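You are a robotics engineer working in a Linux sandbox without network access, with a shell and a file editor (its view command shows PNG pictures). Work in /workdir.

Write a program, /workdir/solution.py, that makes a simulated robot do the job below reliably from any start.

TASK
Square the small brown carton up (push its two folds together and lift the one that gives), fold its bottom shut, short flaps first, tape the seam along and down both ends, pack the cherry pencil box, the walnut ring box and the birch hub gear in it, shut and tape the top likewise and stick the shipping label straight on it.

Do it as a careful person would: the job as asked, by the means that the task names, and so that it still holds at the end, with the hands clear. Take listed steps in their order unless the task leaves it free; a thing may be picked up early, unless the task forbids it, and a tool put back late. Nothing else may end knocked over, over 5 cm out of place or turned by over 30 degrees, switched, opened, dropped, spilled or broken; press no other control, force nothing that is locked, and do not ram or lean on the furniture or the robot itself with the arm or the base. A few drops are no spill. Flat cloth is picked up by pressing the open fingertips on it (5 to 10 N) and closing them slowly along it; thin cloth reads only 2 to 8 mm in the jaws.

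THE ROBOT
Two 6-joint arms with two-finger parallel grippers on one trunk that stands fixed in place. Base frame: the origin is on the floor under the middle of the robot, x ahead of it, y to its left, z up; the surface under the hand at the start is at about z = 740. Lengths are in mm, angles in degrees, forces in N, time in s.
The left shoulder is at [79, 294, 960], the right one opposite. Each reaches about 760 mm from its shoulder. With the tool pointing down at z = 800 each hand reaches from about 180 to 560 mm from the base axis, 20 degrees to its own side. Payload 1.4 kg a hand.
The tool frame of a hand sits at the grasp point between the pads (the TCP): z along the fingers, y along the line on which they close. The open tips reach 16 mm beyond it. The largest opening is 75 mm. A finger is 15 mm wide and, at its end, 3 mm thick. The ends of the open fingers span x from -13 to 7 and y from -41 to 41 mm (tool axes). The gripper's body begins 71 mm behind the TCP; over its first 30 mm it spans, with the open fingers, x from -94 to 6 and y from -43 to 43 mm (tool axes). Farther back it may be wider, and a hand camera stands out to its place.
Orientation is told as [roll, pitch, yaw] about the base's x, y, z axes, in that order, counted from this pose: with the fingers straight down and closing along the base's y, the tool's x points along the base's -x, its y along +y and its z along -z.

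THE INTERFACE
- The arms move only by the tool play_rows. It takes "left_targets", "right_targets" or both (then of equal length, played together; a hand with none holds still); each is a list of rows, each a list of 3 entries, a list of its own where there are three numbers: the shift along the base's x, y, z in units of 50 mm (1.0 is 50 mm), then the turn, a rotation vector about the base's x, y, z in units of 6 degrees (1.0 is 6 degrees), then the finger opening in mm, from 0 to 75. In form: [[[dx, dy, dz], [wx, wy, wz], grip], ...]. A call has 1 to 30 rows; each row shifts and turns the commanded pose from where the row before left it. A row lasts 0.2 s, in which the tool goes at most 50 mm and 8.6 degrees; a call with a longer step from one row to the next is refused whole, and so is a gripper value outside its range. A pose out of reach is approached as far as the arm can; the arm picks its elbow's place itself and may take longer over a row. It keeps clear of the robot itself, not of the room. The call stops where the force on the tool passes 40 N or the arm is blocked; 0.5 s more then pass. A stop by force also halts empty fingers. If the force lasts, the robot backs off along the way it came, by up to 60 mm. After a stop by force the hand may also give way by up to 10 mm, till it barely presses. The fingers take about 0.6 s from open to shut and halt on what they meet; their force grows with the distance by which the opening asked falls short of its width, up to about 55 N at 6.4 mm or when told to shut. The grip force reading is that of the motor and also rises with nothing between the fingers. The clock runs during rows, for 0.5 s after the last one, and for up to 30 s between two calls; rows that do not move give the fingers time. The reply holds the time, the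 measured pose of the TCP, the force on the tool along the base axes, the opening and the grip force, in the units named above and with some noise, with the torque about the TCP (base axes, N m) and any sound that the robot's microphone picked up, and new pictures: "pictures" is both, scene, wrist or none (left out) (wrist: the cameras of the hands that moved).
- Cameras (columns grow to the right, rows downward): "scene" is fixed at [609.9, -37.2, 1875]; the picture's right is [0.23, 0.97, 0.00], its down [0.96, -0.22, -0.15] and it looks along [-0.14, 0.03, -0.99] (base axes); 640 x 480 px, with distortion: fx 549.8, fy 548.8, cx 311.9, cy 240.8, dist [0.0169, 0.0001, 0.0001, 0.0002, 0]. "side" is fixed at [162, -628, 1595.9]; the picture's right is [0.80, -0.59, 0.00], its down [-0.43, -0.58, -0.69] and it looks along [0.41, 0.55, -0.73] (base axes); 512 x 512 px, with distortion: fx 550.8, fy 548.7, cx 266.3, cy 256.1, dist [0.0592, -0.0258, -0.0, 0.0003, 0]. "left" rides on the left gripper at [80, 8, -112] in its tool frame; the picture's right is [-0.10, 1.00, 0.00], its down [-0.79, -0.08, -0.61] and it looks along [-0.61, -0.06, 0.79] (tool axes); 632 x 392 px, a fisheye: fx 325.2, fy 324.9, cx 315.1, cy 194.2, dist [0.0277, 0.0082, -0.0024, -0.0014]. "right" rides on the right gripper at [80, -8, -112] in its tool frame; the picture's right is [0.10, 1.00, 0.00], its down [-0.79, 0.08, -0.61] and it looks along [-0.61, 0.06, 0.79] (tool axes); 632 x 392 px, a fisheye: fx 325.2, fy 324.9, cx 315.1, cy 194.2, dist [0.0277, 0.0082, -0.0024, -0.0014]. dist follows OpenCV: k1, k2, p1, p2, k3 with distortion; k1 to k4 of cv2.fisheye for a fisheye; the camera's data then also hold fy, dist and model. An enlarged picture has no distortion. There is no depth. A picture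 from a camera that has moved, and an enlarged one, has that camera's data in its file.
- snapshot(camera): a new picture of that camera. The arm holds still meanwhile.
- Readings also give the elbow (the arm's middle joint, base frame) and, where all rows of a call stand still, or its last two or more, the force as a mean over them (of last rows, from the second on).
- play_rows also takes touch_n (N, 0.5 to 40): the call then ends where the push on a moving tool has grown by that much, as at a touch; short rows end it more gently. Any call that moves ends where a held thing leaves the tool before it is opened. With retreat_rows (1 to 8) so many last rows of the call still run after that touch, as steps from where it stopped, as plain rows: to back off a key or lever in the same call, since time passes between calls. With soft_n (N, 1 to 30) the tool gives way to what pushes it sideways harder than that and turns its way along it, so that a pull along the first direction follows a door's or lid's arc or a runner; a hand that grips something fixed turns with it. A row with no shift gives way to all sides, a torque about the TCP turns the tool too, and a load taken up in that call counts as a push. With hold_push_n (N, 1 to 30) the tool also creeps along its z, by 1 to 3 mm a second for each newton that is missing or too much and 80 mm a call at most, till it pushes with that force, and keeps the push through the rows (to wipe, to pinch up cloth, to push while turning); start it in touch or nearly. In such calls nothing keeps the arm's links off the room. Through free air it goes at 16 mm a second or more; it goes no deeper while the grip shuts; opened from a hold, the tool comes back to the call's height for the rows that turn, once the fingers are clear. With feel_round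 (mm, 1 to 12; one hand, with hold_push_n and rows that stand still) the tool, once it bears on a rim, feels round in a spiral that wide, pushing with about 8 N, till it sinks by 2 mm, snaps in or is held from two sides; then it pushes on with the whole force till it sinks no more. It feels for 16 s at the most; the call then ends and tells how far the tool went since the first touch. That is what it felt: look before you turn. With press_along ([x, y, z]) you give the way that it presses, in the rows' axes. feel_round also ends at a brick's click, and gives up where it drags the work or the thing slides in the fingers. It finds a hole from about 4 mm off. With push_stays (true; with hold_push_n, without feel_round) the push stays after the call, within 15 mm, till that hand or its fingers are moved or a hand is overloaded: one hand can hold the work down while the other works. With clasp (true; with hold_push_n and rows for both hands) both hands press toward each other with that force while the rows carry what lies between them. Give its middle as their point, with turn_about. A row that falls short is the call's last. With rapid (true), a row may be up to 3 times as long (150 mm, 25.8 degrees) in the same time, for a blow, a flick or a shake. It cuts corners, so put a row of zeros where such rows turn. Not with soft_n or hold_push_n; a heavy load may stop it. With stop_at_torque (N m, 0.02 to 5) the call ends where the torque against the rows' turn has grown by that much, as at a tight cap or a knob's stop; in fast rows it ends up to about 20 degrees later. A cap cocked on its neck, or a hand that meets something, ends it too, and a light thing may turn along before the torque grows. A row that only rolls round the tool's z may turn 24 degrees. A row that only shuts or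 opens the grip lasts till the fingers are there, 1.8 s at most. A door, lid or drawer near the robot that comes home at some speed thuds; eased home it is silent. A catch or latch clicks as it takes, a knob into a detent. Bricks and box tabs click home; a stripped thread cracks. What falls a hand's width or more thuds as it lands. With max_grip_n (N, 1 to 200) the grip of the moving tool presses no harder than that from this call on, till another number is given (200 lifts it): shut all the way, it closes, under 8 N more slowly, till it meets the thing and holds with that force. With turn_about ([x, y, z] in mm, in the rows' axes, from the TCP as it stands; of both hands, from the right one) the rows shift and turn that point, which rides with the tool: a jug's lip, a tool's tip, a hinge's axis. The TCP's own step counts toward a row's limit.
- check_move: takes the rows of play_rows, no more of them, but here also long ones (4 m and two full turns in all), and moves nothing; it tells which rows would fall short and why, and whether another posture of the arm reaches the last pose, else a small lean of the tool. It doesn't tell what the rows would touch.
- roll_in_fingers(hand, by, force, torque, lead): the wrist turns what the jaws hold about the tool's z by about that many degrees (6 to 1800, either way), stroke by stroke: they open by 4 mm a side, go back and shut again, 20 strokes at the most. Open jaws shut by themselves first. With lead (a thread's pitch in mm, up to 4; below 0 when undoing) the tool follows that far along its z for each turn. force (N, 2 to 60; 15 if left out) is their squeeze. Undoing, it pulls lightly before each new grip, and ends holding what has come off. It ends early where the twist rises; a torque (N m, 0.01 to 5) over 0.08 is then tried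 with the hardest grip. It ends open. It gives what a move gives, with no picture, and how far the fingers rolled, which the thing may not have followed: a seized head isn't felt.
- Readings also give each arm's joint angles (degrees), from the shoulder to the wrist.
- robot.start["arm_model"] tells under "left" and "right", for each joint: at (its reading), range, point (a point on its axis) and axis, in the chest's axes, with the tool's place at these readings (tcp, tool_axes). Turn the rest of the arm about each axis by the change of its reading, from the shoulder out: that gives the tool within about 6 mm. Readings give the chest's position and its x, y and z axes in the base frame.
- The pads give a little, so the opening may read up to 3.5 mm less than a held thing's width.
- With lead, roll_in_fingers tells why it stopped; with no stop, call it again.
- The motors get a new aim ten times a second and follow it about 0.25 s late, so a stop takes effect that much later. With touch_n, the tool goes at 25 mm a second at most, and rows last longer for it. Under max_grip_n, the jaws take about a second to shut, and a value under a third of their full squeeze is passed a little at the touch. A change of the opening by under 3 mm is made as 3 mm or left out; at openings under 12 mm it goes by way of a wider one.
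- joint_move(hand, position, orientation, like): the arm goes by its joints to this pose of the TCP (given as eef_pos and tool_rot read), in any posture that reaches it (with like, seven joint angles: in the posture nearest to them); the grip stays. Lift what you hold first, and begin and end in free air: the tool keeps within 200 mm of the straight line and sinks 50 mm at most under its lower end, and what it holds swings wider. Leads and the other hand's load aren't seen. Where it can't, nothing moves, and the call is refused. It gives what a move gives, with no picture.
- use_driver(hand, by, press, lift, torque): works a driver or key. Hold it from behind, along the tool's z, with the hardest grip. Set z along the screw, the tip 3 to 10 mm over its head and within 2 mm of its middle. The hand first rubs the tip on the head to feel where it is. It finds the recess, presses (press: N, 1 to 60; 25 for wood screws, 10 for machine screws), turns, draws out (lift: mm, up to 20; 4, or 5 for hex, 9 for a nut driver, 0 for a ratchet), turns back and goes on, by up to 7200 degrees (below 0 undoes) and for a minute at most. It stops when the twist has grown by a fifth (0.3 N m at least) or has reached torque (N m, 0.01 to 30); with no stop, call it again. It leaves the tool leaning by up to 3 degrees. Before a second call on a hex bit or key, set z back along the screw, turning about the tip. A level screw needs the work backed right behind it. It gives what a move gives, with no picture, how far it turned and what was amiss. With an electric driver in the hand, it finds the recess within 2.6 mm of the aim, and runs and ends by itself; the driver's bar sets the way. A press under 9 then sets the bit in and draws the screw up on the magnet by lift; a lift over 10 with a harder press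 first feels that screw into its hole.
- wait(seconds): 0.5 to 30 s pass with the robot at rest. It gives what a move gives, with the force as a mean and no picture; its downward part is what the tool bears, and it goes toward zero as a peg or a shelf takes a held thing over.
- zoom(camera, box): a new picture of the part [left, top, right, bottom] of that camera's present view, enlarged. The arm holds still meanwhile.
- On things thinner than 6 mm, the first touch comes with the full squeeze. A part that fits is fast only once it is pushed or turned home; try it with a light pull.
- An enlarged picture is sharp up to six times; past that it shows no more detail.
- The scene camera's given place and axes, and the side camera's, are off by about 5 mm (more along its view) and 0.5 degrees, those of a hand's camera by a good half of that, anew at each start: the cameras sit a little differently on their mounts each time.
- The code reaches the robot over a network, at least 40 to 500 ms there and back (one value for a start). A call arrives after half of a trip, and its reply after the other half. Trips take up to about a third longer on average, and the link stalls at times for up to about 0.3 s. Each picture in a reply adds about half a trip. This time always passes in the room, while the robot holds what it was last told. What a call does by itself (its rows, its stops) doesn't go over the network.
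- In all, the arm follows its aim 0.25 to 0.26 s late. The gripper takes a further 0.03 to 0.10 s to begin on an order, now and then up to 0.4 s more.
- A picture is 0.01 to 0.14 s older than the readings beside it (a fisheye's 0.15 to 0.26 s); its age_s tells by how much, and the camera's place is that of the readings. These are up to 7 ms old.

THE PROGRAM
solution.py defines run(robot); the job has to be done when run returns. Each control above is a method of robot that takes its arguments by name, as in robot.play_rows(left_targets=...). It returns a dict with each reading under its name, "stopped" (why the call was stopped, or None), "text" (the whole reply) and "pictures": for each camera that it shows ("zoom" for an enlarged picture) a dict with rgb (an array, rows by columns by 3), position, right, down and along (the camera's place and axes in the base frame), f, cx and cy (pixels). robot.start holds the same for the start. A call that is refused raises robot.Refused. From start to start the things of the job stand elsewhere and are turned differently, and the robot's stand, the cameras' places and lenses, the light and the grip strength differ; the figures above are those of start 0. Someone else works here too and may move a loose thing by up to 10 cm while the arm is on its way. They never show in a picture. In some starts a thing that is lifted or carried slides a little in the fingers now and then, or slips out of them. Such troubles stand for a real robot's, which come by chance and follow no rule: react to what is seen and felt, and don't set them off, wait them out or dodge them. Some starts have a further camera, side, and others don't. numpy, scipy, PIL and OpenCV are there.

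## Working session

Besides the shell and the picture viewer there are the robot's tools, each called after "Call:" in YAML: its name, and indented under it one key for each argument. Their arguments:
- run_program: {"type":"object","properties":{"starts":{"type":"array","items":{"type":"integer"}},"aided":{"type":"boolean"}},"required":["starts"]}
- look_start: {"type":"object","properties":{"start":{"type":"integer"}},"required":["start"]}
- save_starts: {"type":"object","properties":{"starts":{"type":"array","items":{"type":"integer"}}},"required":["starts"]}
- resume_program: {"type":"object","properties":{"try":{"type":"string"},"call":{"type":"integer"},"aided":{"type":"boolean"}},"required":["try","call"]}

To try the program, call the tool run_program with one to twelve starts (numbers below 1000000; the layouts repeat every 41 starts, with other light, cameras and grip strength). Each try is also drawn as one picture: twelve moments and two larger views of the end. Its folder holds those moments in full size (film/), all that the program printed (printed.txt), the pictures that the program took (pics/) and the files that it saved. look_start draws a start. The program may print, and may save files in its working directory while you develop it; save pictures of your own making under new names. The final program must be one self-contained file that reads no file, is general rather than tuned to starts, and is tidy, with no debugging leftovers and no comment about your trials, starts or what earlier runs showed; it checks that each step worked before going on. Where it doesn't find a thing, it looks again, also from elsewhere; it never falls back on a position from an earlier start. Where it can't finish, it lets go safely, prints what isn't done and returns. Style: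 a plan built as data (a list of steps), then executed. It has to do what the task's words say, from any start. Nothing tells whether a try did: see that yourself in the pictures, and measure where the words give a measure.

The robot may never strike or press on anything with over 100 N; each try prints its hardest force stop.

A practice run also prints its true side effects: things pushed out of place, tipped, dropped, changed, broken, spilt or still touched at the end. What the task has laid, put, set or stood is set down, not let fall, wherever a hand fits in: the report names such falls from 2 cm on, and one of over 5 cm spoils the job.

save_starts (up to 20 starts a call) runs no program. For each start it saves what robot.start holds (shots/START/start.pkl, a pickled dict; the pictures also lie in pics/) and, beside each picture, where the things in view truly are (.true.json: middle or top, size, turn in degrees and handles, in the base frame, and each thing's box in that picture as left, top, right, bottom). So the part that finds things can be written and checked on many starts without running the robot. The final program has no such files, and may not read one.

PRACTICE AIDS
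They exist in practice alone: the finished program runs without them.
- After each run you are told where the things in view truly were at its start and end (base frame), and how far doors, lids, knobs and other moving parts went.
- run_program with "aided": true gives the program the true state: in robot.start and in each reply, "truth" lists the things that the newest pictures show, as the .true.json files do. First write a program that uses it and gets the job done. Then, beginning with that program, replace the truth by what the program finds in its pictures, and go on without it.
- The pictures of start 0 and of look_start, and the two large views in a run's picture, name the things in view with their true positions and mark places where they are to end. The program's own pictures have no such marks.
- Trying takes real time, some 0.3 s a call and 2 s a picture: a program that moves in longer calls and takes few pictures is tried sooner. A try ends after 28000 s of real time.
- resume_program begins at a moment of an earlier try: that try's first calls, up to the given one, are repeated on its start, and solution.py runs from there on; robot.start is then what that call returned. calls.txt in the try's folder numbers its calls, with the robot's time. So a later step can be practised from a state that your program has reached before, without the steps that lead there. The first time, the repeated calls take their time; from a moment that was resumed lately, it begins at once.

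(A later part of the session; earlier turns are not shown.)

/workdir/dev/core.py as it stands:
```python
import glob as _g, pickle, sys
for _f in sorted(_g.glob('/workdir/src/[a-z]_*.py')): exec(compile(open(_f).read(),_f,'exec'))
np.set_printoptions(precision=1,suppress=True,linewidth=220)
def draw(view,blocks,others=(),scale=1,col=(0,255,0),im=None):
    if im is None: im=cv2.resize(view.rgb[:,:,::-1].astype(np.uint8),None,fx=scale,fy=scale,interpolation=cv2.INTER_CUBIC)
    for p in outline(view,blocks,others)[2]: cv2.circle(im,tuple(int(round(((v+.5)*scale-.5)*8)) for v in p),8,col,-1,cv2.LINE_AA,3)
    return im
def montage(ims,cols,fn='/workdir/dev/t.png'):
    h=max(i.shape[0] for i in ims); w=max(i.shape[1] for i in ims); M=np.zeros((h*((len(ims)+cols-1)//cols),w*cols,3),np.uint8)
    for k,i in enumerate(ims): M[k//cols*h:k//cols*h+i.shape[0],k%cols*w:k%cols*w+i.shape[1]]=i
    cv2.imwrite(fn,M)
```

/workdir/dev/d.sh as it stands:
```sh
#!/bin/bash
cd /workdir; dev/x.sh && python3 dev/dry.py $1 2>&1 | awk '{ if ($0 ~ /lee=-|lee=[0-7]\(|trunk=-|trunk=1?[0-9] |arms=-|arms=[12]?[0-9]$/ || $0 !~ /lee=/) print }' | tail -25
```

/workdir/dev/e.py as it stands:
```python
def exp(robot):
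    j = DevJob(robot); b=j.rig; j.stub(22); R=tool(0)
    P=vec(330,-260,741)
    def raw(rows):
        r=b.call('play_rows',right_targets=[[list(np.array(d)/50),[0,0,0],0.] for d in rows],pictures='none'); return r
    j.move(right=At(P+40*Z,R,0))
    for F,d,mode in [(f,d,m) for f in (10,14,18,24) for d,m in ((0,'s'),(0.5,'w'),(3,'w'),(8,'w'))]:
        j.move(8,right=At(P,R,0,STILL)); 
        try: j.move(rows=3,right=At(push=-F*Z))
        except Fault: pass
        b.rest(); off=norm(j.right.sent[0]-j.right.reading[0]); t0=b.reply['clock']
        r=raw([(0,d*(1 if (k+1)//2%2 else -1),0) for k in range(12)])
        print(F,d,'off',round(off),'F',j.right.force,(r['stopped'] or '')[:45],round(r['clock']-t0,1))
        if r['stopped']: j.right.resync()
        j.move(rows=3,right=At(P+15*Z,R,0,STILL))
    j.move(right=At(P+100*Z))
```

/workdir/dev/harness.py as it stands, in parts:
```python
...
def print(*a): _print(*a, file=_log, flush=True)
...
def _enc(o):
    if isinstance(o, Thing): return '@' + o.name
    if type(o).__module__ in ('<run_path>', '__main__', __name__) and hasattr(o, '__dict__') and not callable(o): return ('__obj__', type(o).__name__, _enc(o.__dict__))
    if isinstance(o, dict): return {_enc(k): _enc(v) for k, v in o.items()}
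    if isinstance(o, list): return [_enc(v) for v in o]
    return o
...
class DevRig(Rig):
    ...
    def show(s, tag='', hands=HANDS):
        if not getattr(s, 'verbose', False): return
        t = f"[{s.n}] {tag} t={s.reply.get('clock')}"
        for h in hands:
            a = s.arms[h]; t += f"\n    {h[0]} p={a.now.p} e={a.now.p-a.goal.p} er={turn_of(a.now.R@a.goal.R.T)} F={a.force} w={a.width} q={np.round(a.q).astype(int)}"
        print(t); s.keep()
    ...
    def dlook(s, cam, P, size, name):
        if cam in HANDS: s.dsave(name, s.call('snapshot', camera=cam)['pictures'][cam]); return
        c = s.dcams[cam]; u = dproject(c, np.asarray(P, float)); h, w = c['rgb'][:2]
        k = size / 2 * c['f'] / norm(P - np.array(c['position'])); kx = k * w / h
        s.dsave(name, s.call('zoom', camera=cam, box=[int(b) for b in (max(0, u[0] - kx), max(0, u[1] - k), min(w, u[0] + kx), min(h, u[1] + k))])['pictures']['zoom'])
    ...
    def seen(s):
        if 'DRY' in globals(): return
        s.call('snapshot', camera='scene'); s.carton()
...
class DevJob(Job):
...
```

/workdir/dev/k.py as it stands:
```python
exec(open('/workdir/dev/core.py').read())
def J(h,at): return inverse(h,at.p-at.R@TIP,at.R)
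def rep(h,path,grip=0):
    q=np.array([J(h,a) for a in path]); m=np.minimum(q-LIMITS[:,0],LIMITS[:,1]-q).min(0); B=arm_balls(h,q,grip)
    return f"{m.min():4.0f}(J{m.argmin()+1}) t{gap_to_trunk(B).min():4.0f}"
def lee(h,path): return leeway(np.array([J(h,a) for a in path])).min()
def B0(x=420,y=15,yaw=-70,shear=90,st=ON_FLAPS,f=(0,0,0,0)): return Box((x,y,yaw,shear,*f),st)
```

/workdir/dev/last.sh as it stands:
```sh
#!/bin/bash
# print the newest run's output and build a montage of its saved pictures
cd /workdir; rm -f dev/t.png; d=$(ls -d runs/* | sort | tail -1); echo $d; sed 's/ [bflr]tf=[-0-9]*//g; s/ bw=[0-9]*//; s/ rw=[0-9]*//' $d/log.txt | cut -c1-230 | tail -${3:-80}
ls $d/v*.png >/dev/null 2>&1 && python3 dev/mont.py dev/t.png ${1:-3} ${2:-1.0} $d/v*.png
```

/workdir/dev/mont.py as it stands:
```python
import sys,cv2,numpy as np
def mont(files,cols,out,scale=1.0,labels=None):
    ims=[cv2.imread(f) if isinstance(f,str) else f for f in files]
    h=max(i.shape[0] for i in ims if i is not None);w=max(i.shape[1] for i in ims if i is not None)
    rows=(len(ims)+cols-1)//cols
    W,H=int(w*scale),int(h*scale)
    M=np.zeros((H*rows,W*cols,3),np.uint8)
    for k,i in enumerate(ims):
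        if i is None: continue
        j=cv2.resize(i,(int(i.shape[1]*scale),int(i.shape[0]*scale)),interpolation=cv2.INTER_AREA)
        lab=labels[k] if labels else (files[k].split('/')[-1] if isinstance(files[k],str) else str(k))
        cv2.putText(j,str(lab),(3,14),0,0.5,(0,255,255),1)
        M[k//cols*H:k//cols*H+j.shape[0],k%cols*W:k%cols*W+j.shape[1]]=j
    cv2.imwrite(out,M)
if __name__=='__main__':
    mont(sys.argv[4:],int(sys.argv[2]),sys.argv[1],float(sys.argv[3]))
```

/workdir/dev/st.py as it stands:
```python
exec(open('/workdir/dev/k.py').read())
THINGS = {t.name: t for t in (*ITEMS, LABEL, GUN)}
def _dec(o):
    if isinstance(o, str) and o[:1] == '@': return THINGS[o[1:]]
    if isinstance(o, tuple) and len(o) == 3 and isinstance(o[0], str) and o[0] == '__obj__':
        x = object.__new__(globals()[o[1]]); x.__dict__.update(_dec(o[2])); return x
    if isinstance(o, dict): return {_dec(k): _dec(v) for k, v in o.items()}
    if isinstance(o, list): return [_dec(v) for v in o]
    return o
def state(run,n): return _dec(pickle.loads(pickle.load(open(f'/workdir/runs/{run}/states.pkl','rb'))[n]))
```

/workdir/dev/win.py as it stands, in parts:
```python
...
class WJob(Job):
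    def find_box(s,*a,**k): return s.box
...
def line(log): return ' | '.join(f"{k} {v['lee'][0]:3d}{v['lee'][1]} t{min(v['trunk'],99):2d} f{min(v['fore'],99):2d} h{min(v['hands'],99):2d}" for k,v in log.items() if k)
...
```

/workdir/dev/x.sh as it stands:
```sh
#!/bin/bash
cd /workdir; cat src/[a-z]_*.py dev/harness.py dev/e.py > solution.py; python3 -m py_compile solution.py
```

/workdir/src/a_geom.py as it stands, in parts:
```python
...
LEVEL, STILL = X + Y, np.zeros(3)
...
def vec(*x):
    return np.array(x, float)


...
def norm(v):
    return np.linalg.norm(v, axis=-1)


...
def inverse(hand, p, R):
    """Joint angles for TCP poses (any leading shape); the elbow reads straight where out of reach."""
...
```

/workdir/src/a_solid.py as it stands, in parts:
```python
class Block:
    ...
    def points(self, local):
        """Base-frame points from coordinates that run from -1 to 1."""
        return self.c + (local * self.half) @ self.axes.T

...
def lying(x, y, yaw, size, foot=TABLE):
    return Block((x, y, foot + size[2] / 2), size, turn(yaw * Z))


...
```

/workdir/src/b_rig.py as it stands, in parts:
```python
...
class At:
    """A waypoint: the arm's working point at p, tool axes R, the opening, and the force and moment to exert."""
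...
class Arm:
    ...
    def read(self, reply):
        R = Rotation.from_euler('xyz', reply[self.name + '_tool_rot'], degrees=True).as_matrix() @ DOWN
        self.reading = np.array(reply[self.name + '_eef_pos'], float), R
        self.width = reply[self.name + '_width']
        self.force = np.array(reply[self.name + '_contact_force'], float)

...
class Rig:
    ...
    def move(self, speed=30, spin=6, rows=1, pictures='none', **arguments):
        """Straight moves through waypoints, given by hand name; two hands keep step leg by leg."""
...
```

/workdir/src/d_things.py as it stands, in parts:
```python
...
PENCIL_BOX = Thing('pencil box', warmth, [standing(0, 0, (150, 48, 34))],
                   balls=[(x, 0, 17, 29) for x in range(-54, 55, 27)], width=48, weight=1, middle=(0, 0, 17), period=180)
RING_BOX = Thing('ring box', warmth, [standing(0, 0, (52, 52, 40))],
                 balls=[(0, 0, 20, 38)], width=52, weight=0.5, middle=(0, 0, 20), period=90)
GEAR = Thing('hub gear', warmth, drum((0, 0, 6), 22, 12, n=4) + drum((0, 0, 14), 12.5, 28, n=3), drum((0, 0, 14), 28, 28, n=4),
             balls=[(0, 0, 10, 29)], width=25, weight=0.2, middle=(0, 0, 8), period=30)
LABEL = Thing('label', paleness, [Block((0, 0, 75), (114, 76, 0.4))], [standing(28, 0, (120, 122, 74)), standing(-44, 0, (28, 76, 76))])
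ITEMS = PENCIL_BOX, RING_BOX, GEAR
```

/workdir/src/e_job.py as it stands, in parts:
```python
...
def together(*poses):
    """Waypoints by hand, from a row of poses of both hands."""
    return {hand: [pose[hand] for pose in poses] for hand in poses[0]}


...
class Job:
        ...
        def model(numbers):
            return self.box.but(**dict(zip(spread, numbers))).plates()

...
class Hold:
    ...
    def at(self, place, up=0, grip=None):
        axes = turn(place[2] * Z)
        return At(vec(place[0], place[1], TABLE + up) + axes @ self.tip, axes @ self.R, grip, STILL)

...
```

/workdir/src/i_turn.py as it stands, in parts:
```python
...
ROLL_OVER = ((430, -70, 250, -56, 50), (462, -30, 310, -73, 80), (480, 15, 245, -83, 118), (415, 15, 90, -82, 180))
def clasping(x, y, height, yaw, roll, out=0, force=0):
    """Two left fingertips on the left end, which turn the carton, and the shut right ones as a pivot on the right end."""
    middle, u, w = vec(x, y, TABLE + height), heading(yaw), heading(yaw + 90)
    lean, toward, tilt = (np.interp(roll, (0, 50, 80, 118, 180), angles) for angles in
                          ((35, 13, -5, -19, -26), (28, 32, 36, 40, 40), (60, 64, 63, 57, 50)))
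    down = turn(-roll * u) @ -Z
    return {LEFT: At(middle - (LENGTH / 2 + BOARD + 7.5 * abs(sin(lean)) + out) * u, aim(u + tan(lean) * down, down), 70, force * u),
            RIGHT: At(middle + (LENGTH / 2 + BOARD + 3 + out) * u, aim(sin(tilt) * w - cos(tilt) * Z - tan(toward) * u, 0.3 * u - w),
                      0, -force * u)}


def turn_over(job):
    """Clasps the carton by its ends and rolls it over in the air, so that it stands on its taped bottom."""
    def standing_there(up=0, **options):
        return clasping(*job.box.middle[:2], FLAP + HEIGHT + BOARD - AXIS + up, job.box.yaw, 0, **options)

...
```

Call:
run_program:
  starts: [22]
  aided: true

```text
start 22: the program ran to its end; ended at 139 s after 82 calls; force stops 0; side effects: none; picture: runs/066_start22/film.png
truly, at the start (base frame, mm): small brown carton middle [445.0, 52.0, 742.0], turned -90.0 degrees; cherry pencil box middle [417.0, 385.0, 757.0], turned -13.0 degrees; small brown carton inside top [400.0, 52.0, 818.0], turned -90.0 degrees; walnut ring box middle [461.0, 268.0, 760.0], turned 17.0 degrees; birch hub gear middle [591.0, 228.0, 754.0], turned -50.0 degrees; shipping label middle [590.0, -333.0, 815.0], turned -90.0 degrees; small brown carton back bottom flap middle [356.0, -98.0, 751.0], turned to 0.0 degrees (shut 90.0, open 0.0); small brown carton right bottom flap middle [360.0, -133.0, 744.0], turned to -0.0 degrees (shut 90.0, open 0.0); small brown carton front bottom flap middle [356.0, 52.0, 742.0], turned to 0.0 degrees (shut 90.0, open 0.0); small brown carton back wall middle [445.0, -98.0, 751.0], turned to 178.0 degrees (shut 90.0, open 0.0); small brown carton left bottom flap middle [360.0, 87.0, 748.0], turned to 0.0 degrees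 (shut 90.0, open 0.0); small brown carton right wall middle [445.0, -133.0, 744.0], turned to 2.0 degrees (shut 90.0, open 0.0); small brown carton left wall middle [445.0, 87.0, 748.0], turned to 2.0 degrees (shut 90.0, open 0.0); small brown carton back top flap middle [534.0, -98.0, 751.0], turned to 0.0 degrees (shut 90.0, open 0.0); small brown carton right top flap middle [530.0, -133.0, 744.0], turned to -0.0 degrees (shut 90.0, open 0.0); small brown carton front top flap middle [534.0, 52.0, 742.0], turned to 0.0 degrees (shut 90.0, open 0.0)
truly, at the end (base frame, mm): small brown carton middle [445.0, 52.0, 742.0], turned -90.0 degrees; cherry pencil box middle [417.0, 385.0, 757.0], turned -13.0 degrees; small brown carton inside top [400.0, 52.0, 818.0], turned -90.0 degrees; walnut ring box middle [461.0, 268.0, 760.0], turned 17.0 degrees; birch hub gear middle [591.0, 228.0, 754.0], turned -50.0 degrees; shipping label middle [590.0, -333.0, 815.0], turned -90.0 degrees; small brown carton right bottom flap middle [360.0, -133.0, 744.0], turned to -0.0 degrees (shut 90.0, open 0.0); small brown carton back bottom flap middle [356.0, -98.0, 751.0], turned to 0.0 degrees (shut 90.0, open 0.0); small brown carton right wall middle [445.0, -133.0, 744.0], turned to 2.0 degrees (shut 90.0, open 0.0); small brown carton back wall middle [445.0, -98.0, 751.0], turned to 178.0 degrees (shut 90.0, open 0.0); red tape gun middle [439.0, -449.0, 769.0], turned 10.0 degrees; small brown carton right top flap middle [530.0, -133.0, 744.0], turned to -0.0 degrees (shut 90.0, open 0.0); small brown carton back top flap middle [534.0, -98.0, 751.0], turned to 0.0 degrees (shut 90.0, open 0.0); label feeder middle [616.0, -333.0, 777.0], turned -90.0 degrees; small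 brown carton front bottom flap middle [356.0, 52.0, 742.0], turned to 0.0 degrees (shut 90.0, open 0.0); small brown carton left bottom flap middle [360.0, 87.0, 748.0], turned to 0.0 degrees (shut 90.0, open 0.0)
truly, parts that move: small brown carton back bottom flap turns from 90 (shut) to 0 (open) degrees: 0 at the start, 0 to 0 on the way, 0 at the end; small brown carton right bottom flap turns from 90 (shut) to 0 (open) degrees: -0 at the start, -0 to -0 on the way, -0 at the end; small brown carton front bottom flap turns from 90 (shut) to 0 (open) degrees: 0 at the start, 0 to 0 on the way, 0 at the end; small brown carton back wall turns from 90 (shut) to 0 (open) degrees: 178 at the start, 178 to 178 on the way, 178 at the end; small brown carton left bottom flap turns from 90 (shut) to 0 (open) degrees: 0 at the start, 0 to 0 on the way, 0 at the end; small brown carton right wall turns from 90 (shut) to 0 (open) degrees: 2 at the start, 2 to 2 on the way, 2 at the end; small brown carton left wall turns from 90 (shut) to 0 (open) degrees: 2 at the start, 2 to 2 on the way, 2 at the end; small brown carton back top flap turns from 90 (shut) to 0 (open) degrees: 0 at the start, 0 to 0 on the way, 0 at the end
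```

```bash
cd /workdir; dev/last.sh 3 0.6 70 | grep -v '>>'
```

```text
runs/066_start22
10 0 off 15 F [ 0.2  2.  12.2]  3.1
10 0.5 off 15 F [-0.2  0.1 12. ]  3.1
10 3 off 15 F [-0.3 -0.1 12.1]  3.1
10 8 off 11 F [1.7 0.6 9.6]  3.1
14 0 off 12 F [ 1.7 -0.1  9.9]  3.2
14 0.5 off 19 F [ 1.2 -0.8 14.2]  3.2
14 3 off 16 F [ 1.6  0.4 14.4]  3.2
14 8 off 18 F [-0.6  0.7 15.8]  3.1
18 0 off 16 F [ 1.7  1.  12.2]  3.2
18 0.5 off 20 F [ 0.7 -2.  18.4]  3.2
18 3 off 22 F [ 0.3  0.3 18.3]  3.1
18 8 off 16 F [ 0.2  0.9 14.4]  3.2
24 0 off 23 F [ 2.  -0.4 20.3]  3.1
24 0.5 off 28 F [ 0.9 -0.5 22.3]  3.2
24 3 off 28 F [ 1.6 -1.  23. ]  3.2
24 8 off 27 F [-1.3 -0.1 23.5]  3.2
```

```bash
cd /workdir; sed -i 's/R=tool(0)/R=tool(60,50)/; s/P=vec(330,-260,741)/P=vec(400,-250,746)/; s/for f in (10,14,18,24)/for f in (7,9,11,14,18)/; s/(0.5,.w.),(3,.w.),(8,.w.)/(0.5,1),(5,1),(14,1)/' dev/e.py; dev/d.sh; cat dev/e.py | head -9
```

```text
Traceback (most recent call last):
  File "/workdir/dev/dry.py", line 18, in <module>
    G['exp'](Fake())
    ~~~~~~~~^^^^^^^^
  File "solution.py", line 1558, in exp
    r=raw([(0,d*(1 if (k+1)//2%2 else -1),0) for k in range(12)])
  File "solution.py", line 1551, in raw
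    r=b.call('play_rows',right_targets=[[list(np.array(d)/50),[0,0,0],0.] for d in rows],pictures='none'); return r
  File "solution.py", line 1465, in call
    r = Rig.call(s, control, **a); s.n += 1
  File "solution.py", line 351, in call
    self.reply = getattr(self.robot, control)(**arguments)
                 ~~~~~~~^^^^^^^^^^^^^^^^^^^^^
AttributeError: 'Fake' object has no attribute 'play_rows'
def exp(robot):
    j = DevJob(robot); b=j.rig; j.stub(22); R=tool(60,50)
    P=vec(400,-250,746)
    def raw(rows):
        r=b.call('play_rows',right_targets=[[list(np.array(d)/50),[0,0,0],0.] for d in rows],pictures='none'); return r
    j.move(right=At(P+40*Z,R,0))
    for F,d,mode in [(f,d,m) for f in (7,9,11,14,18) for d,m in ((0,'s'),(0.5,1),(5,1),(14,1))]:
        j.move(8,right=At(P,R,0,STILL)); 
        try: j.move(rows=3,right=At(push=-F*Z))
```

Call:
run_program:
  starts: [22]

```text
start 22: the program ran to its end; ended at 174 s after 102 calls; force stops 0; side effects: none; picture: runs/067_start22/film.png
truly, at the start (base frame, mm): small brown carton middle [445.0, 52.0, 742.0], turned -90.0 degrees; cherry pencil box middle [417.0, 385.0, 757.0], turned -13.0 degrees; small brown carton inside top [400.0, 52.0, 818.0], turned -90.0 degrees; walnut ring box middle [461.0, 268.0, 760.0], turned 17.0 degrees; birch hub gear middle [591.0, 228.0, 754.0], turned -50.0 degrees; shipping label middle [590.0, -333.0, 815.0], turned -90.0 degrees; small brown carton back bottom flap middle [356.0, -98.0, 751.0], turned to 0.0 degrees (shut 90.0, open 0.0); small brown carton right bottom flap middle [360.0, -133.0, 744.0], turned to -0.0 degrees (shut 90.0, open 0.0); small brown carton front bottom flap middle [356.0, 52.0, 742.0], turned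 to 0.0 degrees (shut 90.0, open 0.0); small brown carton back wall middle [445.0, -98.0, 751.0], turned to 178.0 degrees (shut 90.0, open 0.0); small brown carton left bottom flap middle [360.0, 87.0, 748.0], turned to 0.0 degrees (shut 90.0, open 0.0); small brown carton right wall middle [445.0, -133.0, 744.0], turned to 2.0 degrees (shut 90.0, open 0.0); small brown carton left wall middle [445.0, 87.0, 748.0], turned to 2.0 degrees (shut 90.0, open 0.0); small brown carton back top flap middle [534.0, -98.0, 751.0], turned to 0.0 degrees (shut 90.0, open 0.0); small brown carton right top flap middle [530.0, -133.0, 744.0], turned to -0.0 degrees (shut 90.0, open 0.0); small brown carton front top flap middle [534.0, 52.0, 742.0], turned to 0.0 degrees (shut 90.0, open 0.0)
truly, at the end (base frame, mm): small brown carton middle [445.0, 52.0, 742.0], turned -90.0 degrees; cherry pencil box middle [417.0, 385.0, 757.0], turned -13.0 degrees; small brown carton inside top [400.0, 52.0, 818.0], turned -90.0 degrees; walnut ring box middle [461.0, 268.0, 760.0], turned 17.0 degrees; birch hub gear middle [591.0, 228.0, 754.0], turned -50.0 degrees; shipping label middle [590.0, -333.0, 815.0], turned -90.0 degrees; small brown carton right bottom flap middle [360.0, -133.0, 744.0], turned to -0.0 degrees (shut 90.0, open 0.0); small brown carton right wall middle [445.0, -133.0, 744.0], turned to 2.0 degrees (shut 90.0, open 0.0); small brown carton back bottom flap middle [356.0, -98.0, 751.0], turned to 0.0 degrees (shut 90.0, open 0.0); small brown carton back wall middle [445.0, -98.0, 751.0], turned to 178.0 degrees (shut 90.0, open 0.0); red tape gun middle [439.0, -449.0, 769.0], turned 10.0 degrees; small brown carton right top flap middle [530.0, -133.0,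 744.0], turned to -0.0 degrees (shut 90.0, open 0.0); small brown carton back top flap middle [534.0, -98.0, 751.0], turned to 0.0 degrees (shut 90.0, open 0.0); label feeder middle [616.0, -333.0, 777.0], turned -90.0 degrees; small brown carton front bottom flap middle [356.0, 52.0, 742.0], turned to 0.0 degrees (shut 90.0, open 0.0); small brown carton front top flap middle [534.0, 52.0, 742.0], turned to 0.0 degrees (shut 90.0, open 0.0)
truly, parts that move: small brown carton back bottom flap turns from 90 (shut) to 0 (open) degrees: 0 at the start, 0 to 0 on the way, 0 at the end; small brown carton right bottom flap turns from 90 (shut) to 0 (open) degrees: -0 at the start, -0 to -0 on the way, -0 at the end; small brown carton front bottom flap turns from 90 (shut) to 0 (open) degrees: 0 at the start, 0 to 0 on the way, 0 at the end; small brown carton back wall turns from 90 (shut) to 0 (open) degrees: 178 at the start, 178 to 178 on the way, 178 at the end; small brown carton left bottom flap turns from 90 (shut) to 0 (open) degrees: 0 at the start, 0 to 0 on the way, 0 at the end; small brown carton right wall turns from 90 (shut) to 0 (open) degrees: 2 at the start, 2 to 2 on the way, 2 at the end; small brown carton left wall turns from 90 (shut) to 0 (open) degrees: 2 at the start, 2 to 2 on the way, 2 at the end; small brown carton back top flap turns from 90 (shut) to 0 (open) degrees: 0 at the start, 0 to 0 on the way, 0 at the end
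```

```bash
cd /workdir; dev/last.sh 3 0.6 70 | grep -v '>>'
```

```text
runs/067_start22
7 0 off 32 F [1.5 0.7 8.1]  3.2
7 0.5 off 31 F [-0.2  0.7  8. ]  3.1
7 5 off 29 F [-0.8 -1.1  9.5]  3.2
7 14 off 22 F [-3.5 -1.5  9.1]  3.2
9 0 off 26 F [2.2 0.1 3.1]  3.1
9 0.5 off 38 F [0.6 0.  9.4]  3.1
9 5 off 39 F [-2.  -2.8 13.7]  3.2
9 14 off 35 F [-2.1 -0.7 10.9]  3.2
11 0 off 44 F [ 0.2 -1.2 10.2]  3.2
11 0.5 off 46 F [-0.1  0.4 12.9]  3.1
11 5 off 38 F [-0.8 -0.2 12.5]  3.1
11 14 off 42 F [-2.6 -0.7 13.6]  3.1
14 0 off 50 F [ 2.2 -1.7 10.6]  3.1
14 0.5 off 59 F [ 0.5 -0.5 15.3]  3.2
14 5 off 52 F [ 0.2 -1.5 13.2]  3.1
14 14 off 57 F [-1.6 -0.5 18.2]  3.1
18 0 off 71 F [ 1.3 -0.2 15.7]  3.2
18 0.5 off 70 F [-1.8 -1.3 19.4]  3.1
18 5 off 67 F [ 1.2 -1.5 16.8]  3.1
18 14 off 68 F [-1.3  0.1 18.3]  3.1
```

```bash
cd /workdir; ls runs/053_start22 | grep -v '^v\|^f[0-9]' | head; grep -h -A6 "\[223\]" runs/053_start22/log.txt | cut -c1-260; grep -h -A6 "\[291\]" runs/054_start22/log.txt | cut -c1-260; grep -B4 -A1 blocked runs/014_start22/log.txt | cut -c1-250; sed -n '220,224p' runs/053_start22/calls.txt;  sed -n '286,292p' runs/054_start22/calls.txt
```

```text
D.pkl
calls.txt
film
film.png
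log.txt
pics
printed.txt
solution.py
states.pkl
   [223] >> ['stops so far: 1', 'stopped in row 3 (right hand): the arm was blocked; the commanded pose is now the measured one'] stopped in row 3 (right hand): the arm was blocked; the commanded pose is now the measured one
 last):
  File "solution.py", line 1335, in run
    try: exp(robot)
         ~~~^^^^^^^
  File "solution.py", line 1350, in exp
    for f in (2,5,10,15,10,5,2): j.move(8,rows=3,right=rolling(B,70,10,0,-f*Z)); rec('top')
   [291] >> ['stops so far: 1', 'stopped in row 3 (right hand): the arm was blocked; the commanded pose is now the measured one'] stopped in row 3 (right hand): the arm was blocked; the commanded pose is now the measured one
 last):
  File "solution.py", line 1335, in run
    try: exp(robot)
         ~~~^^^^^^^
  File "solution.py", line 1350, in exp
    for f in (2,5,10,15,10,5,2): j.move(8,rows=3,right=rolling(B,70,10,0,-f*Z)); rec('top')
    C [447.0, 77.0, 742.0] yaw -89.0 tilt 0 bbf=0 fbf=0 lbf=0 rbf=-0 btf=0 ltf=0 rtf=-0 bw=172 lw=8 rw=8
[14] F 33 t=21.2
    l tip=[439.6 182.6 731.1] e=[-6.   8.6 -5.3] er=[ 3.   1.2 -0.3] F=[-0.4, 12.4, 27.1] w=0.0 g=40.6
    r tip=[ 457.  -168.6  755.4] e=[11.3 27.7 11.7] er=[ 5.8 -2.6  1.4] F=[0.8, -27.7, 3.7] w=0.0 g=39.6
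STOPPED stopped in row 4 (right hand): the arm was blocked (hand on something outside); the commanded pose is now the measured one
[15] lift 12.129425269778835 t=23.3
220 346.4 s snapshot
221 347.8 s play_rows
222 348.1 s snapshot
223 350.0 s play_rows
286 434.6 s snapshot
287 436.2 s play_rows
288 437.6 s wait
289 438.9 s wait
290 439.1 s snapshot
291 441.1 s play_rows
```

```bash
cd /workdir; cat > dev/e.py <<'EOF'
def exp(robot):
    j = DevJob(robot,('065_start22',263)); b=j.rig; j.sk=False
    j.move(rows=3,left=At(push=STILL),right=At(push=STILL)); j.find_box(shear=2)
    def S(up=0,**o): return clasping(*j.box.middle[:2],112+up,j.box.yaw,0,**o)
    def T(tag,*a,**k):
        try: j.move(*a,**k); r='ok'
        except Fault as e: r=str(e)[31:62]
        print(tag,r,*[f'{norm(a.sent[0]-a.reading[0]):.0f}/{norm(a.force):.0f}' for a in (j.left,j.right)]); return r=='ok'
    for F in (9,11,13,16,19):
        T('zero',rows=3,**S())
        T(f'ramp {F}',rows=5,**S(force=F)) and T('  hold',rows=6,**S(force=F)) and T('  up4',rows=6,**S(4,force=F)) and T('  down',rows=6,**S(-2,force=F))
    for F,n in ((7,5),(9,12)):
        T('zero',rows=3,**S())
        T(f'ramp {F}',rows=5,**S(force=F)) and T('  up',rows=n,**S(20,force=F)) and T('  down',rows=n,**S(-2,force=F))
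    T('zero',rows=3,**S())
EOF
dev/x.sh
```

```text
(no output)
```

Call:
resume_program:
  try: "065_start22"
  call: 263
  aided: true

```text
start 22: the program ran to its end; ended at 496 s after 26 calls; force stops 0; side effects: order carton right is still touched; order carton left is still touched; picture: runs/068_start22/film.png
truly, at the start (base frame, mm): small brown carton middle [445.0, 52.0, 742.0], turned -90.0 degrees; cherry pencil box middle [417.0, 385.0, 757.0], turned -13.0 degrees; small brown carton inside top [400.0, 52.0, 818.0], turned -90.0 degrees; walnut ring box middle [461.0, 268.0, 760.0], turned 17.0 degrees; birch hub gear middle [591.0, 228.0, 754.0], turned -50.0 degrees; shipping label middle [590.0, -333.0, 815.0], turned -90.0 degrees; small brown carton back bottom flap middle [356.0, -98.0, 751.0], turned to 0.0 degrees (shut 90.0, open 0.0); small brown carton right bottom flap middle [360.0, -133.0, 744.0], turned to -0.0 degrees (shut 90.0, open 0.0); small brown carton front bottom flap middle [356.0, 52.0, 742.0], turned to 0.0 degrees (shut 90.0, open 0.0); small brown carton back wall middle [445.0, -98.0, 751.0], turned to 178.0 degrees (shut 90.0, open 0.0); small brown carton left bottom flap middle [360.0, 87.0, 748.0], turned to 0.0 degrees (shut 90.0, open 0.0); small brown carton right wall middle [445.0, -133.0, 744.0], turned to 2.0 degrees (shut 90.0, open 0.0); small brown carton left wall middle [445.0, 87.0, 748.0], turned to 2.0 degrees (shut 90.0, open 0.0); small brown carton back top flap middle [534.0, -98.0, 751.0], turned to 0.0 degrees (shut 90.0, open 0.0); small brown carton right top flap middle [530.0, -133.0, 744.0], turned to -0.0 degrees (shut 90.0, open 0.0); small brown carton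 front top flap middle [534.0, 52.0, 742.0], turned to 0.0 degrees (shut 90.0, open 0.0)
truly, at the end (base frame, mm): small brown carton middle [394.0, -107.0, 866.0], turned -30.0 degrees; cherry pencil box middle [417.0, 385.0, 757.0], turned -13.0 degrees; small brown carton inside top [432.0, -41.0, 911.0], turned -30.0 degrees; walnut ring box middle [461.0, 268.0, 760.0], turned 17.0 degrees; birch hub gear middle [591.0, 228.0, 754.0], turned -50.0 degrees; shipping label middle [590.0, -333.0, 815.0], turned -90.0 degrees; small brown carton right wall middle [532.0, -98.0, 866.0], turned to 87.5 degrees (shut 90.0, open 0.0); small brown carton left wall middle [338.0, 13.0, 866.0], turned to 87.5 degrees (shut 90.0, open 0.0); small brown carton left top flap middle [337.0, 14.0, 782.0], turned to -1.0 degrees (shut 90.0, open 0.0); small brown carton right bottom flap middle [500.0, -78.0, 913.0], turned to 89.7 degrees (shut 90.0, open 0.0); small brown carton right top flap middle [532.0, -98.0, 782.0], turned to 0.9 degrees (shut 90.0, open 0.0); small brown carton left bottom flap middle [370.0, -7.0, 913.0], turned to 89.8 degrees (shut 90.0, open 0.0); small brown carton front bottom flap middle [413.0, -74.0, 917.0], turned to 90.1 degrees (shut 90.0, open 0.0); small brown carton back bottom flap middle [457.0, -10.0, 917.0], turned to 89.9 degrees (shut 90.0, open 0.0); small brown carton back wall middle [476.0, 23.0, 866.0], turned to 92.5 degrees (shut 90.0, open 0.0); small brown carton front top flap middle [394.0, -107.0, 778.0], turned to 0.4 degrees (shut 90.0, open 0.0)
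truly, parts that move: small brown carton back bottom flap turns from 90 (shut) to 0 (open) degrees: 0 at the start, 0 to 90.3 on the way, 89.9 at the end; small brown carton right bottom flap turns from 90 (shut) to 0 (open) degrees: -0 at the start, -0 to 90 on the way, 89.7 at the end; small brown carton front bottom flap turns from 90 (shut) to 0 (open) degrees: 0 at the start, 0 to 90.2 on the way, 90.1 at the end; small brown carton back wall turns from 90 (shut) to 0 (open) degrees: 178 at the start, 92.4 to 178 on the way, 92.5 at the end; small brown carton left bottom flap turns from 90 (shut) to 0 (open) degrees: 0 at the start, 0 to 90 on the way, 89.8 at the end; small brown carton right wall turns from 90 (shut) to 0 (open) degrees: 2 at the start, 2 to 87.6 on the way, 87.5 at the end; small brown carton left wall turns from 90 (shut) to 0 (open) degrees: 2 at the start, 2 to 87.6 on the way, 87.5 at the end; small brown carton back top flap turns from 90 (shut) to 0 (open) degrees: 0 at the start, 0 to 1 on the way, 1 at the end
```

```bash
cd /workdir; dev/last.sh 3 0.6 70 | grep -v '>>'
```

```text
runs/068_start22
[266] fit True [435.  -41.5 -32.6  87.7  90.   89.8  89.9  88.9] d=[-5.1 -2.1  3.   0.4] cnt=[[234, 194]] |s|=0.3 err [-3.6 -0.3  0.5] 0.4 tips [-0.1  0.  -0. ] [-0.1  0.  -0. ]
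    C [395.0, -104.0, 866.0] yaw -33.0 tilt 90 bbf=90 fbf=90 lbf=90 rbf=90 lw=88
zero ok 4/4 12/7
ramp 9 ok 67/13 58/10
  hold ok 62/12 53/10
  up4 ok 74/11 55/8
  down ok 47/9 53/8
zero ok 10/4 7/1
ramp 11 ok 81/11 64/14
  hold  in row 6 (left hand): the arm  0/1 0/1
zero ok 9/3 17/2
ramp 13  in row 5 (left hand): the arm  0/2 0/2
zero ok 8/3 5/3
ramp 16  in row 5 (left hand): the arm  0/3 0/2
zero ok 6/4 11/1
ramp 19  in row 5 (left hand): the arm  0/2 0/3
zero ok 11/3 7/4
ramp 7 ok 53/6 39/12
  up ok 60/10 41/8
  down ok 39/9 43/8
zero ok 13/4 9/5
ramp 9 ok 61/8 53/10
  up ok 72/10 53/9
  down ok 49/10 56/10
zero ok 7/4 9/4
```

```bash
cd /workdir; cat > dev/tmp.py <<'EOF'
exec(open('/workdir/dev/st.py').read())
for tag,run,n,h in (('X','065_start22',265,LEFT),('X','053_start22',223,RIGHT),('X','054_start22',291,RIGHT),('ok','064_start22',263,LEFT),('ok','056_start22',30,RIGHT),('ok','056_start22',31,RIGHT),('ok','056_start22',29,LEFT),('ok','060_start22',152,LEFT),('ok','063_start22',209,LEFT),('ok','060_start22',146,RIGHT),('ok','063_start22',195,RIGHT)):
    a=state(run,n)['arms'][h]; d=a.sent[0]-a.reading[0]
    print(tag,run[:3],n,h[0],d,'tool',d@a.reading[1],'dq',inverse(h,*a.sent)-inverse(h,*a.reading),'F',a.force)
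EOF
python3 dev/tmp.py; grep -n "text" dev/harness.py | head -3
```

```text
X 065 265 l [ 27.7 -29.4  68.7] tool [-79.1  -9.5  -1.9] dq [-0.5 -2.3 -3.9 -7.8 -0.1 -0. ] F [-0.3 -0.5  0.5]
X 053 223 r [ -31.3  -24.4 -114.8] tool [120.9   3.5 -10.1] dq [-0.2  5.1  3.5 15.6  3.3 -5.3] F [-0.1  0.9  0.3]
X 054 291 r [ -35.6  -27.1 -122.6] tool [129.7   5.8 -13.4] dq [-0.5  5.   4.6 15.8  3.  -4.7] F [-0.5 -0.8  1. ]
ok 064 263 l [ 42.1 -32.7  66.2] tool [-84.8  -3.7   6. ] dq [ -0.9   0.1  -4.1 -12.1   2.    0.8] F [-12.1   9.7   0.7]
ok 056 30 r [-10.1 103.8   9.3] tool [  3.4 104.4  -7. ] dq [  6.2   0.4  -0.3  -6.5 -18.8   6. ] F [  2.3 -19.7   4.7]
ok 056 31 r [  3.8 119.1  39.2] tool [-14.2 118.4 -39. ] dq [  6.7  -2.4  -2.4  -6.7 -20.2   6.3] F [  0.6 -23.3   0.2]
ok 056 29 l [-23.   -9.7 -47.7] tool [26.2  6.  46.7] dq [ 1.8  5.9  3.  -6.7 -0.7 -0.3] F [-0.3  7.6 21.5]
ok 060 152 l [-53.9  63.6 -87.6] tool [119.4  14.1  12.9] dq [-0.3  5.9  5.6 11.4  1.2  0.6] F [ 0.4  0.3 20.4]
ok 063 209 l [-62.1  53.2 -91.3] tool [111.   50.7 -12.1] dq [-0.6  5.5  4.7 15.2  9.2 -4. ] F [-0.4 -1.8 17.8]
ok 060 146 r [-14.2 -39.8 -63.9] tool [ 62.3 -41.2  17.1] dq [-0.5  5.7  1.7  4.6 10.7 -2.8] F [-4.9  2.  15.4]
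ok 063 195 r [-39.   32.7  43.2] tool [-44.1  48.8 -11.6] dq [ 1.9 -3.6 -2.5  3.5 -7.9  6.9] F [ 4.8 -2.5 -7.5]
37:            x = [l for l in r['text'].splitlines() if not l.startswith(('clock', 'left_', 'right_', 'chest')) and 'joints allow' not in l and 'picture' not in l]
62:        t = s.robot.check_move(**rows)['text']; m = re.findall(r'(\w)\w+ hand would fall short: row (\d+).*?: (.*?); short by ([\d.]+)', t)
```

```bash
cd /workdir
python3 - <<'EOF'
s=open('src/i_turn.py').read()
s=s.replace('force=9','force=8').replace('((35, 13, -5','((40, 13, -5').replace("AXIS + up, job.box.yaw, 0,","AXIS + up, job.box.yaw + job.box.shear - 90, 0,")
s=s.replace("""    job.move(6, **standing_there(25, force=8)); job.rig.show('up'); job.rig.seen()
    for pose in ROLL_OVER:
""","""    job.move(12, 4, **together(standing_there(12, force=8), standing_there(24, force=8), clasping(*ROLL_OVER[0], force=8))); job.rig.show('up'); job.rig.seen()
    for pose in ROLL_OVER[1:]:
""")
open('src/i_turn.py','w').write(s)
EOF
cat > dev/e.py <<'EOF'
def exp(robot):
    j = DevJob(robot,('064_start22',248)); b=j.rig; j.sk=False; b.verbose=True
    j.sk=True; turn_over(j); print('TURNED',b.n); b.dlook('side',j.box.at(),400,'all')
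EOF
dev/d.sh
```

```text
turn_over:1419 l n=5 lee=27(J3) trunk=18 table=112 dq=3 | r n=5 lee=27(J5) trunk=76 table=81 dq=3 | arms=269
```

Call:
resume_program:
  try: "064_start22"
  call: 248
  aided: true

```text
start 22: the program ran to its end; ended at 474 s after 33 calls; force stops 0; side effects: ring box is still touched; picture: runs/069_start22/film.png
truly, at the start (base frame, mm): small brown carton middle [445.0, 52.0, 742.0], turned -90.0 degrees; cherry pencil box middle [417.0, 385.0, 757.0], turned -13.0 degrees; small brown carton inside top [400.0, 52.0, 818.0], turned -90.0 degrees; walnut ring box middle [461.0, 268.0, 760.0], turned 17.0 degrees; birch hub gear middle [591.0, 228.0, 754.0], turned -50.0 degrees; shipping label middle [590.0, -333.0, 815.0], turned -90.0 degrees; small brown carton back bottom flap middle [356.0, -98.0, 751.0], turned to 0.0 degrees (shut 90.0, open 0.0); small brown carton right bottom flap middle [360.0, -133.0, 744.0], turned to -0.0 degrees (shut 90.0, open 0.0); small brown carton front bottom flap middle [356.0, 52.0, 742.0], turned to 0.0 degrees (shut 90.0, open 0.0); small brown carton back wall middle [445.0, -98.0, 751.0], turned to 178.0 degrees (shut 90.0, open 0.0); small brown carton left bottom flap middle [360.0, 87.0, 748.0], turned to 0.0 degrees (shut 90.0, open 0.0); small brown carton right wall middle [445.0, -133.0, 744.0], turned to 2.0 degrees (shut 90.0, open 0.0); small brown carton left wall middle [445.0, 87.0, 748.0], turned to 2.0 degrees (shut 90.0, open 0.0); small brown carton back top flap middle [534.0, -98.0, 751.0], turned to 0.0 degrees (shut 90.0, open 0.0); small brown carton right top flap middle [530.0, -133.0, 744.0], turned to -0.0 degrees (shut 90.0,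 open 0.0); small brown carton front top flap middle [534.0, 52.0, 742.0], turned to 0.0 degrees (shut 90.0, open 0.0)
truly, at the end (base frame, mm): small brown carton middle [497.0, 23.0, 792.0], turned -85.0 degrees; cherry pencil box middle [417.0, 385.0, 757.0], turned -13.0 degrees; small brown carton inside top [421.0, 16.0, 748.0], turned -85.0 degrees; walnut ring box middle [462.0, 301.0, 760.0], turned 16.0 degrees; birch hub gear middle [591.0, 228.0, 754.0], turned -50.0 degrees; shipping label middle [590.0, -333.0, 815.0], turned -90.0 degrees; small brown carton right wall middle [430.0, -98.0, 792.0], turned to 87.5 degrees (shut 90.0, open 0.0); small brown carton left top flap middle [411.0, 124.0, 877.0], turned to 1.1 degrees (shut 90.0, open 0.0); small brown carton right top flap middle [430.0, -98.0, 877.0], turned to 0.9 degrees (shut 90.0, open 0.0); small brown carton left wall middle [411.0, 125.0, 792.0], turned to 87.5 degrees (shut 90.0, open 0.0); small brown carton right bottom flap middle [426.0, -60.0, 746.0], turned to 89.8 degrees (shut 90.0, open 0.0); small brown carton left bottom flap middle [416.0, 87.0, 746.0], turned to 89.9 degrees (shut 90.0, open 0.0); small brown carton back wall middle [345.0, 4.0, 792.0], turned to 92.5 degrees (shut 90.0, open 0.0); small brown carton back bottom flap middle [383.0, 7.0, 742.0], turned to 90.1 degrees (shut 90.0, open 0.0); small brown carton back top flap middle [345.0, 4.0, 881.0], turned to 1.0 degrees (shut 90.0, open 0.0); small brown carton front bottom flap middle [459.0, 20.0, 742.0], turned to 90.2 degrees (shut 90.0, open 0.0)
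truly, parts that move: small brown carton back bottom flap turns from 90 (shut) to 0 (open) degrees: 0 at the start, 0 to 90.3 on the way, 90.1 at the end; small brown carton right bottom flap turns from 90 (shut) to 0 (open) degrees: -0 at the start, -0 to 90 on the way, 89.8 at the end; small brown carton front bottom flap turns from 90 (shut) to 0 (open) degrees: 0 at the start, 0 to 90.2 on the way, 90.2 at the end; small brown carton back wall turns from 90 (shut) to 0 (open) degrees: 178 at the start, 92.4 to 178 on the way, 92.5 at the end; small brown carton left bottom flap turns from 90 (shut) to 0 (open) degrees: 0 at the start, 0 to 90 on the way, 89.9 at the end; small brown carton right wall turns from 90 (shut) to 0 (open) degrees: 2 at the start, 2 to 87.6 on the way, 87.5 at the end; small brown carton left wall turns from 90 (shut) to 0 (open) degrees: 2 at the start, 2 to 87.6 on the way, 87.5 at the end; small brown carton back top flap turns from 90 (shut) to 0 (open) degrees: 0 at the start, 0 to 1 on the way, 1 at the end
```

```bash
cd /workdir; dev/last.sh 3 0.6 70
```

```text
runs/069_start22
[254] fit True [440.1 -39.4 -35.6  87.4  90.   89.8  89.9  89.5] d=[-0.4  0.2 -0.  -0.1] cnt=[[265, 235], [64, 60], [62, 51]] |s|=2.2 err [-4.2  0.4  0.5] -0.6 tips [ 0.  -0.8  0.2] [ 2.1 -0.9  2.3]
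    C [397.0, -100.0, 866.0] yaw -35.0 tilt 90 bbf=90 fbf=90 lbf=90 rbf=90 lw=88
[263] clasp t=448.4
    l p=[348.8  34.6 852.2] e=[1.4 1.1 0.2] er=[ 0.4 -0.3  0. ] F=[-9.3  7.2  0.1] w=69.8 q=[ 48   1 146 -17  98   7]
    r p=[ 533.9 -110.5  854.4] e=[2.6 0.5 2.4] er=[ 0.2 -0.3 -0.1] F=[10.9 -5.5 -2.8] w=0.0 q=[  6  49  78  29  29 -32]
    C [394.0, -97.0, 866.0] yaw -35.0 tilt 90 bbf=90 fbf=90 lbf=90 rbf=90 lw=88
[265] up t=452.9
    l p=[365.7  27.4 981.4] e=[-0.2  2.3 -8.6] er=[1.4 0.5 0.5] F=[-4.9  6.2  1.6] w=69.8 q=[ 24  -5 149 -43  48  43]
    r p=[ 500.1 -168.7  990.9] e=[ 5.2 -2.5  0.9] er=[-0.8 -1.3 -0.1] F=[ 9.4 -6.8  0.3] w=0.0 q=[-2 21 97 23 29 -5]
    C [372.0, -113.0, 1016.0] yaw -51.0 tilt 99 bbf=90 fbf=90 lbf=90 rbf=90 lw=88
[267] roll t=455.9
    l p=[ 427.1   80.8 1041. ] e=[-1.6  2.1 -9. ] er=[ 0.8  0.9 -0.3] F=[-7.1  8.7 -0.1] w=69.8 q=[  8   7 137 -56  29  82]
    r p=[ 500.7 -143.6 1051.4] e=[ 4.8 -2.7  1.4] er=[-0.6 -1.4 -0.2] F=[ 6.8 -9.7 -0.2] w=0.0 q=[  3  10 102  12  42  22]
    C [419.0, -45.0, 1111.0] yaw -68.0 tilt 130 bbf=90 fbf=90 lbf=90 rbf=90 lw=88
[269] roll t=459.3
    l p=[461.6 130.5 980.5] e=[-4.4  1.  -4.5] er=[-0.2  1.4 -0.5] F=[-6.8  8.1  0.1] w=70.1 q=[ -1  17 132 -38  24  97]
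    r p=[ 502.9 -103.5  992.1] e=[ 8.7 -3.3  7.1] er=[-0.4 -1.9 -1.1] F=[ 2.6 -9.9  2.1] w=0.0 q=[ 10  13 113  -4  53  32]
    C [488.0, 15.0, 1067.0] yaw -79.0 tilt 168 bbf=90 fbf=90 lbf=90 rbf=90 lw=88
[271] roll t=463.6
    l p=[399.5 130.1 833.1] e=[ 0.7 -0.1  3.1] er=[-0.5 -0.3 -0.2] F=[-4.3  7.6  2.3] w=69.8 q=[ -1  33 133   0  27 106]
    r p=[ 432.5 -104.6  826.1] e=[ 1.3 -4.8 -3.9] er=[-1.   0.8 -1.1] F=[ 1.3 -9.3  0.9] w=0.0 q=[ 13  25 136 -33  54  26]
    C [490.0, 25.0, 807.0] yaw -84.0 tilt 94 bbf=90 lbf=90 rbf=90 lw=88
[273] down t=465.9
    l p=[404.7 128.3 827.5] e=[ 5.8 -1.9 22.5] er=[-3.7 -3.1 -1. ] F=[-5.3 12.1  8.2] w=69.8 q=[ -1  39 133  -6  27 106]
    r p=[ 444.1 -103.2  815.1] e=[12.9 -3.3 10.1] er=[-0.3 -2.8 -1.2] F=[  0.4 -13.6   5.6] w=0.0 q=[ 13  30 136 -39  54  26]
    C [497.0, 25.0, 795.0] yaw -84.0 tilt 90 bbf=90 fbf=90 lbf=90 rbf=90 lw=88
[280] fit True [416.3  12.9 -85.   92.   -0.4  -0.    1.3   0.3] d=[ 1.3 -2.1 -3.   2. ] cnt=[[291, 230], [111, 94], [78, 68]] |s|=3.9 err [-4.8 -0.9  1.5] -0.0 tips [ 0.1 -1.7  2.2] [-0.6  1.9 -0.8]
    C [497.0, 23.0, 792.0] yaw -85.0 tilt 90 bbf=90 fbf=90 lbf=90 rbf=90 lw=88
TURNED 280
```

```bash
cd /workdir
cat dev/lay3.py | head -30; python3 - <<'EOF'
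import json
T=json.load(open('/workdir/shots/5/pics/000_scene.true.json')); T=T['things'] if isinstance(T,dict) else T
print([x['name'] for x in T if 'carton' not in x['name']])
import glob,collections
c=collections.Counter()
for s in range(40):
    names=set()
    for f in glob.glob(f'/workdir/shots/{s}/pics/*.true.json'):
        T=json.load(open(f)); T=T['things'] if isinstance(T,dict) else T
        names|={x['name'] for x in T if 'carton' not in x['name']}
    c.update(names)
print(c)
EOF
```

```text
exec(open('/workdir/dev/k.py').read())
import json
ims=[]
for st in range(40):
    S=pickle.load(open(f'shots/{st}/start.pkl','rb')); v=View(S['pictures']['scene'])
    xs,ys=np.meshgrid(np.arange(820,100,-4.),np.arange(560,-740,-4.),indexing='ij')
    px=v.project(np.stack([xs,ys,0*xs+745],-1)).astype(np.float32); im=cv2.remap(v.rgb[:,:,::-1].astype(np.uint8),px[...,0],px[...,1],cv2.INTER_LINEAR)
    P=lambda p:(int((560-p[1])/4),int((820-p[0])/4))
    b=B0(405,-60,-49); cv2.polylines(im,[np.array([P(b.at(a,c)) for a,c in ((113,78),(113,-78),(-113,-78),(-113,78))])],True,(0,255,0),1)
    cv2.putText(im,str(st),(3,16),0,.55,(0,0,255),2); ims.append(im)
montage(ims,5)
['cherry pencil box', 'walnut ring box', 'birch hub gear', 'shipping label']
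Counter({'birch hub gear': 40, 'walnut ring box': 40, 'cherry pencil box': 40, 'shipping label': 40, 'label feeder': 6, 'red tape gun': 2})
```

```bash
cd /workdir; cat > dev/lay4.py <<'EOF'
exec(open('/workdir/dev/k.py').read())
import json,glob
def truth(s):
    D={}
    for f in sorted(glob.glob(f'/workdir/shots/{s}/pics/*.true.json')):
        T=json.load(open(f)); T=T['things'] if isinstance(T,dict) else T
        D.update({x['name']:x for x in T})
    return D
def places(s):
    D=truth(s); return {t:vec(*x['centre'][:2],x['yaw']+90*(t is LABEL)) for t in (*ITEMS,LABEL) for k,x in D.items() if t.name in k and 'feeder' not in k}
if __name__=='__main__':
    k=1.; im=np.full((760,1300,3),255,np.uint8); P=lambda p:(int((650-p[1])*k),int((860-p[0])*k))
    def rect(b,col,t=1): cv2.polylines(im,[np.array([P(b.points(vec(a,c,0))) for a,c in ((1,1),(1,-1),(-1,-1),(-1,1))])],True,col,t)
    for g in range(-600,900,100):
        cv2.line(im,P((g,700)),P((g,-700)),(225,)*3); cv2.line(im,P((0,g)),P((900,g)),(225,)*3); cv2.putText(im,str(g),P((g,645)),0,.4,(0,0,0)); cv2.putText(im,str(g),P((845,g)),0,.4,(0,0,0))
    for s in range(40):
        p=places(s)
        for t,col in ((PENCIL_BOX,(0,0,220)),(RING_BOX,(0,130,0)),(GEAR,(220,0,0)),(LABEL,(150,0,150))):
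            if t is GEAR: cv2.circle(im,P(p[t]),27,col)
            else: rect(t.model(p[t])[0],col)
            cv2.putText(im,str(s),P(p[t]+(-4,7,0)),0,.38,col)
    rect(lying(432,-55,-39,(226,156,1)),(0,0,0),2); rect(lying(415,15,-80,(226,156,1)),(0,0,0),2)
    for r in (300,400,500): cv2.circle(im,P((60,300)),r,(0,180,255))
    cv2.imwrite('/workdir/dev/t.png',im)
EOF
python3 dev/lay4.py
```

```text
(no output)
```

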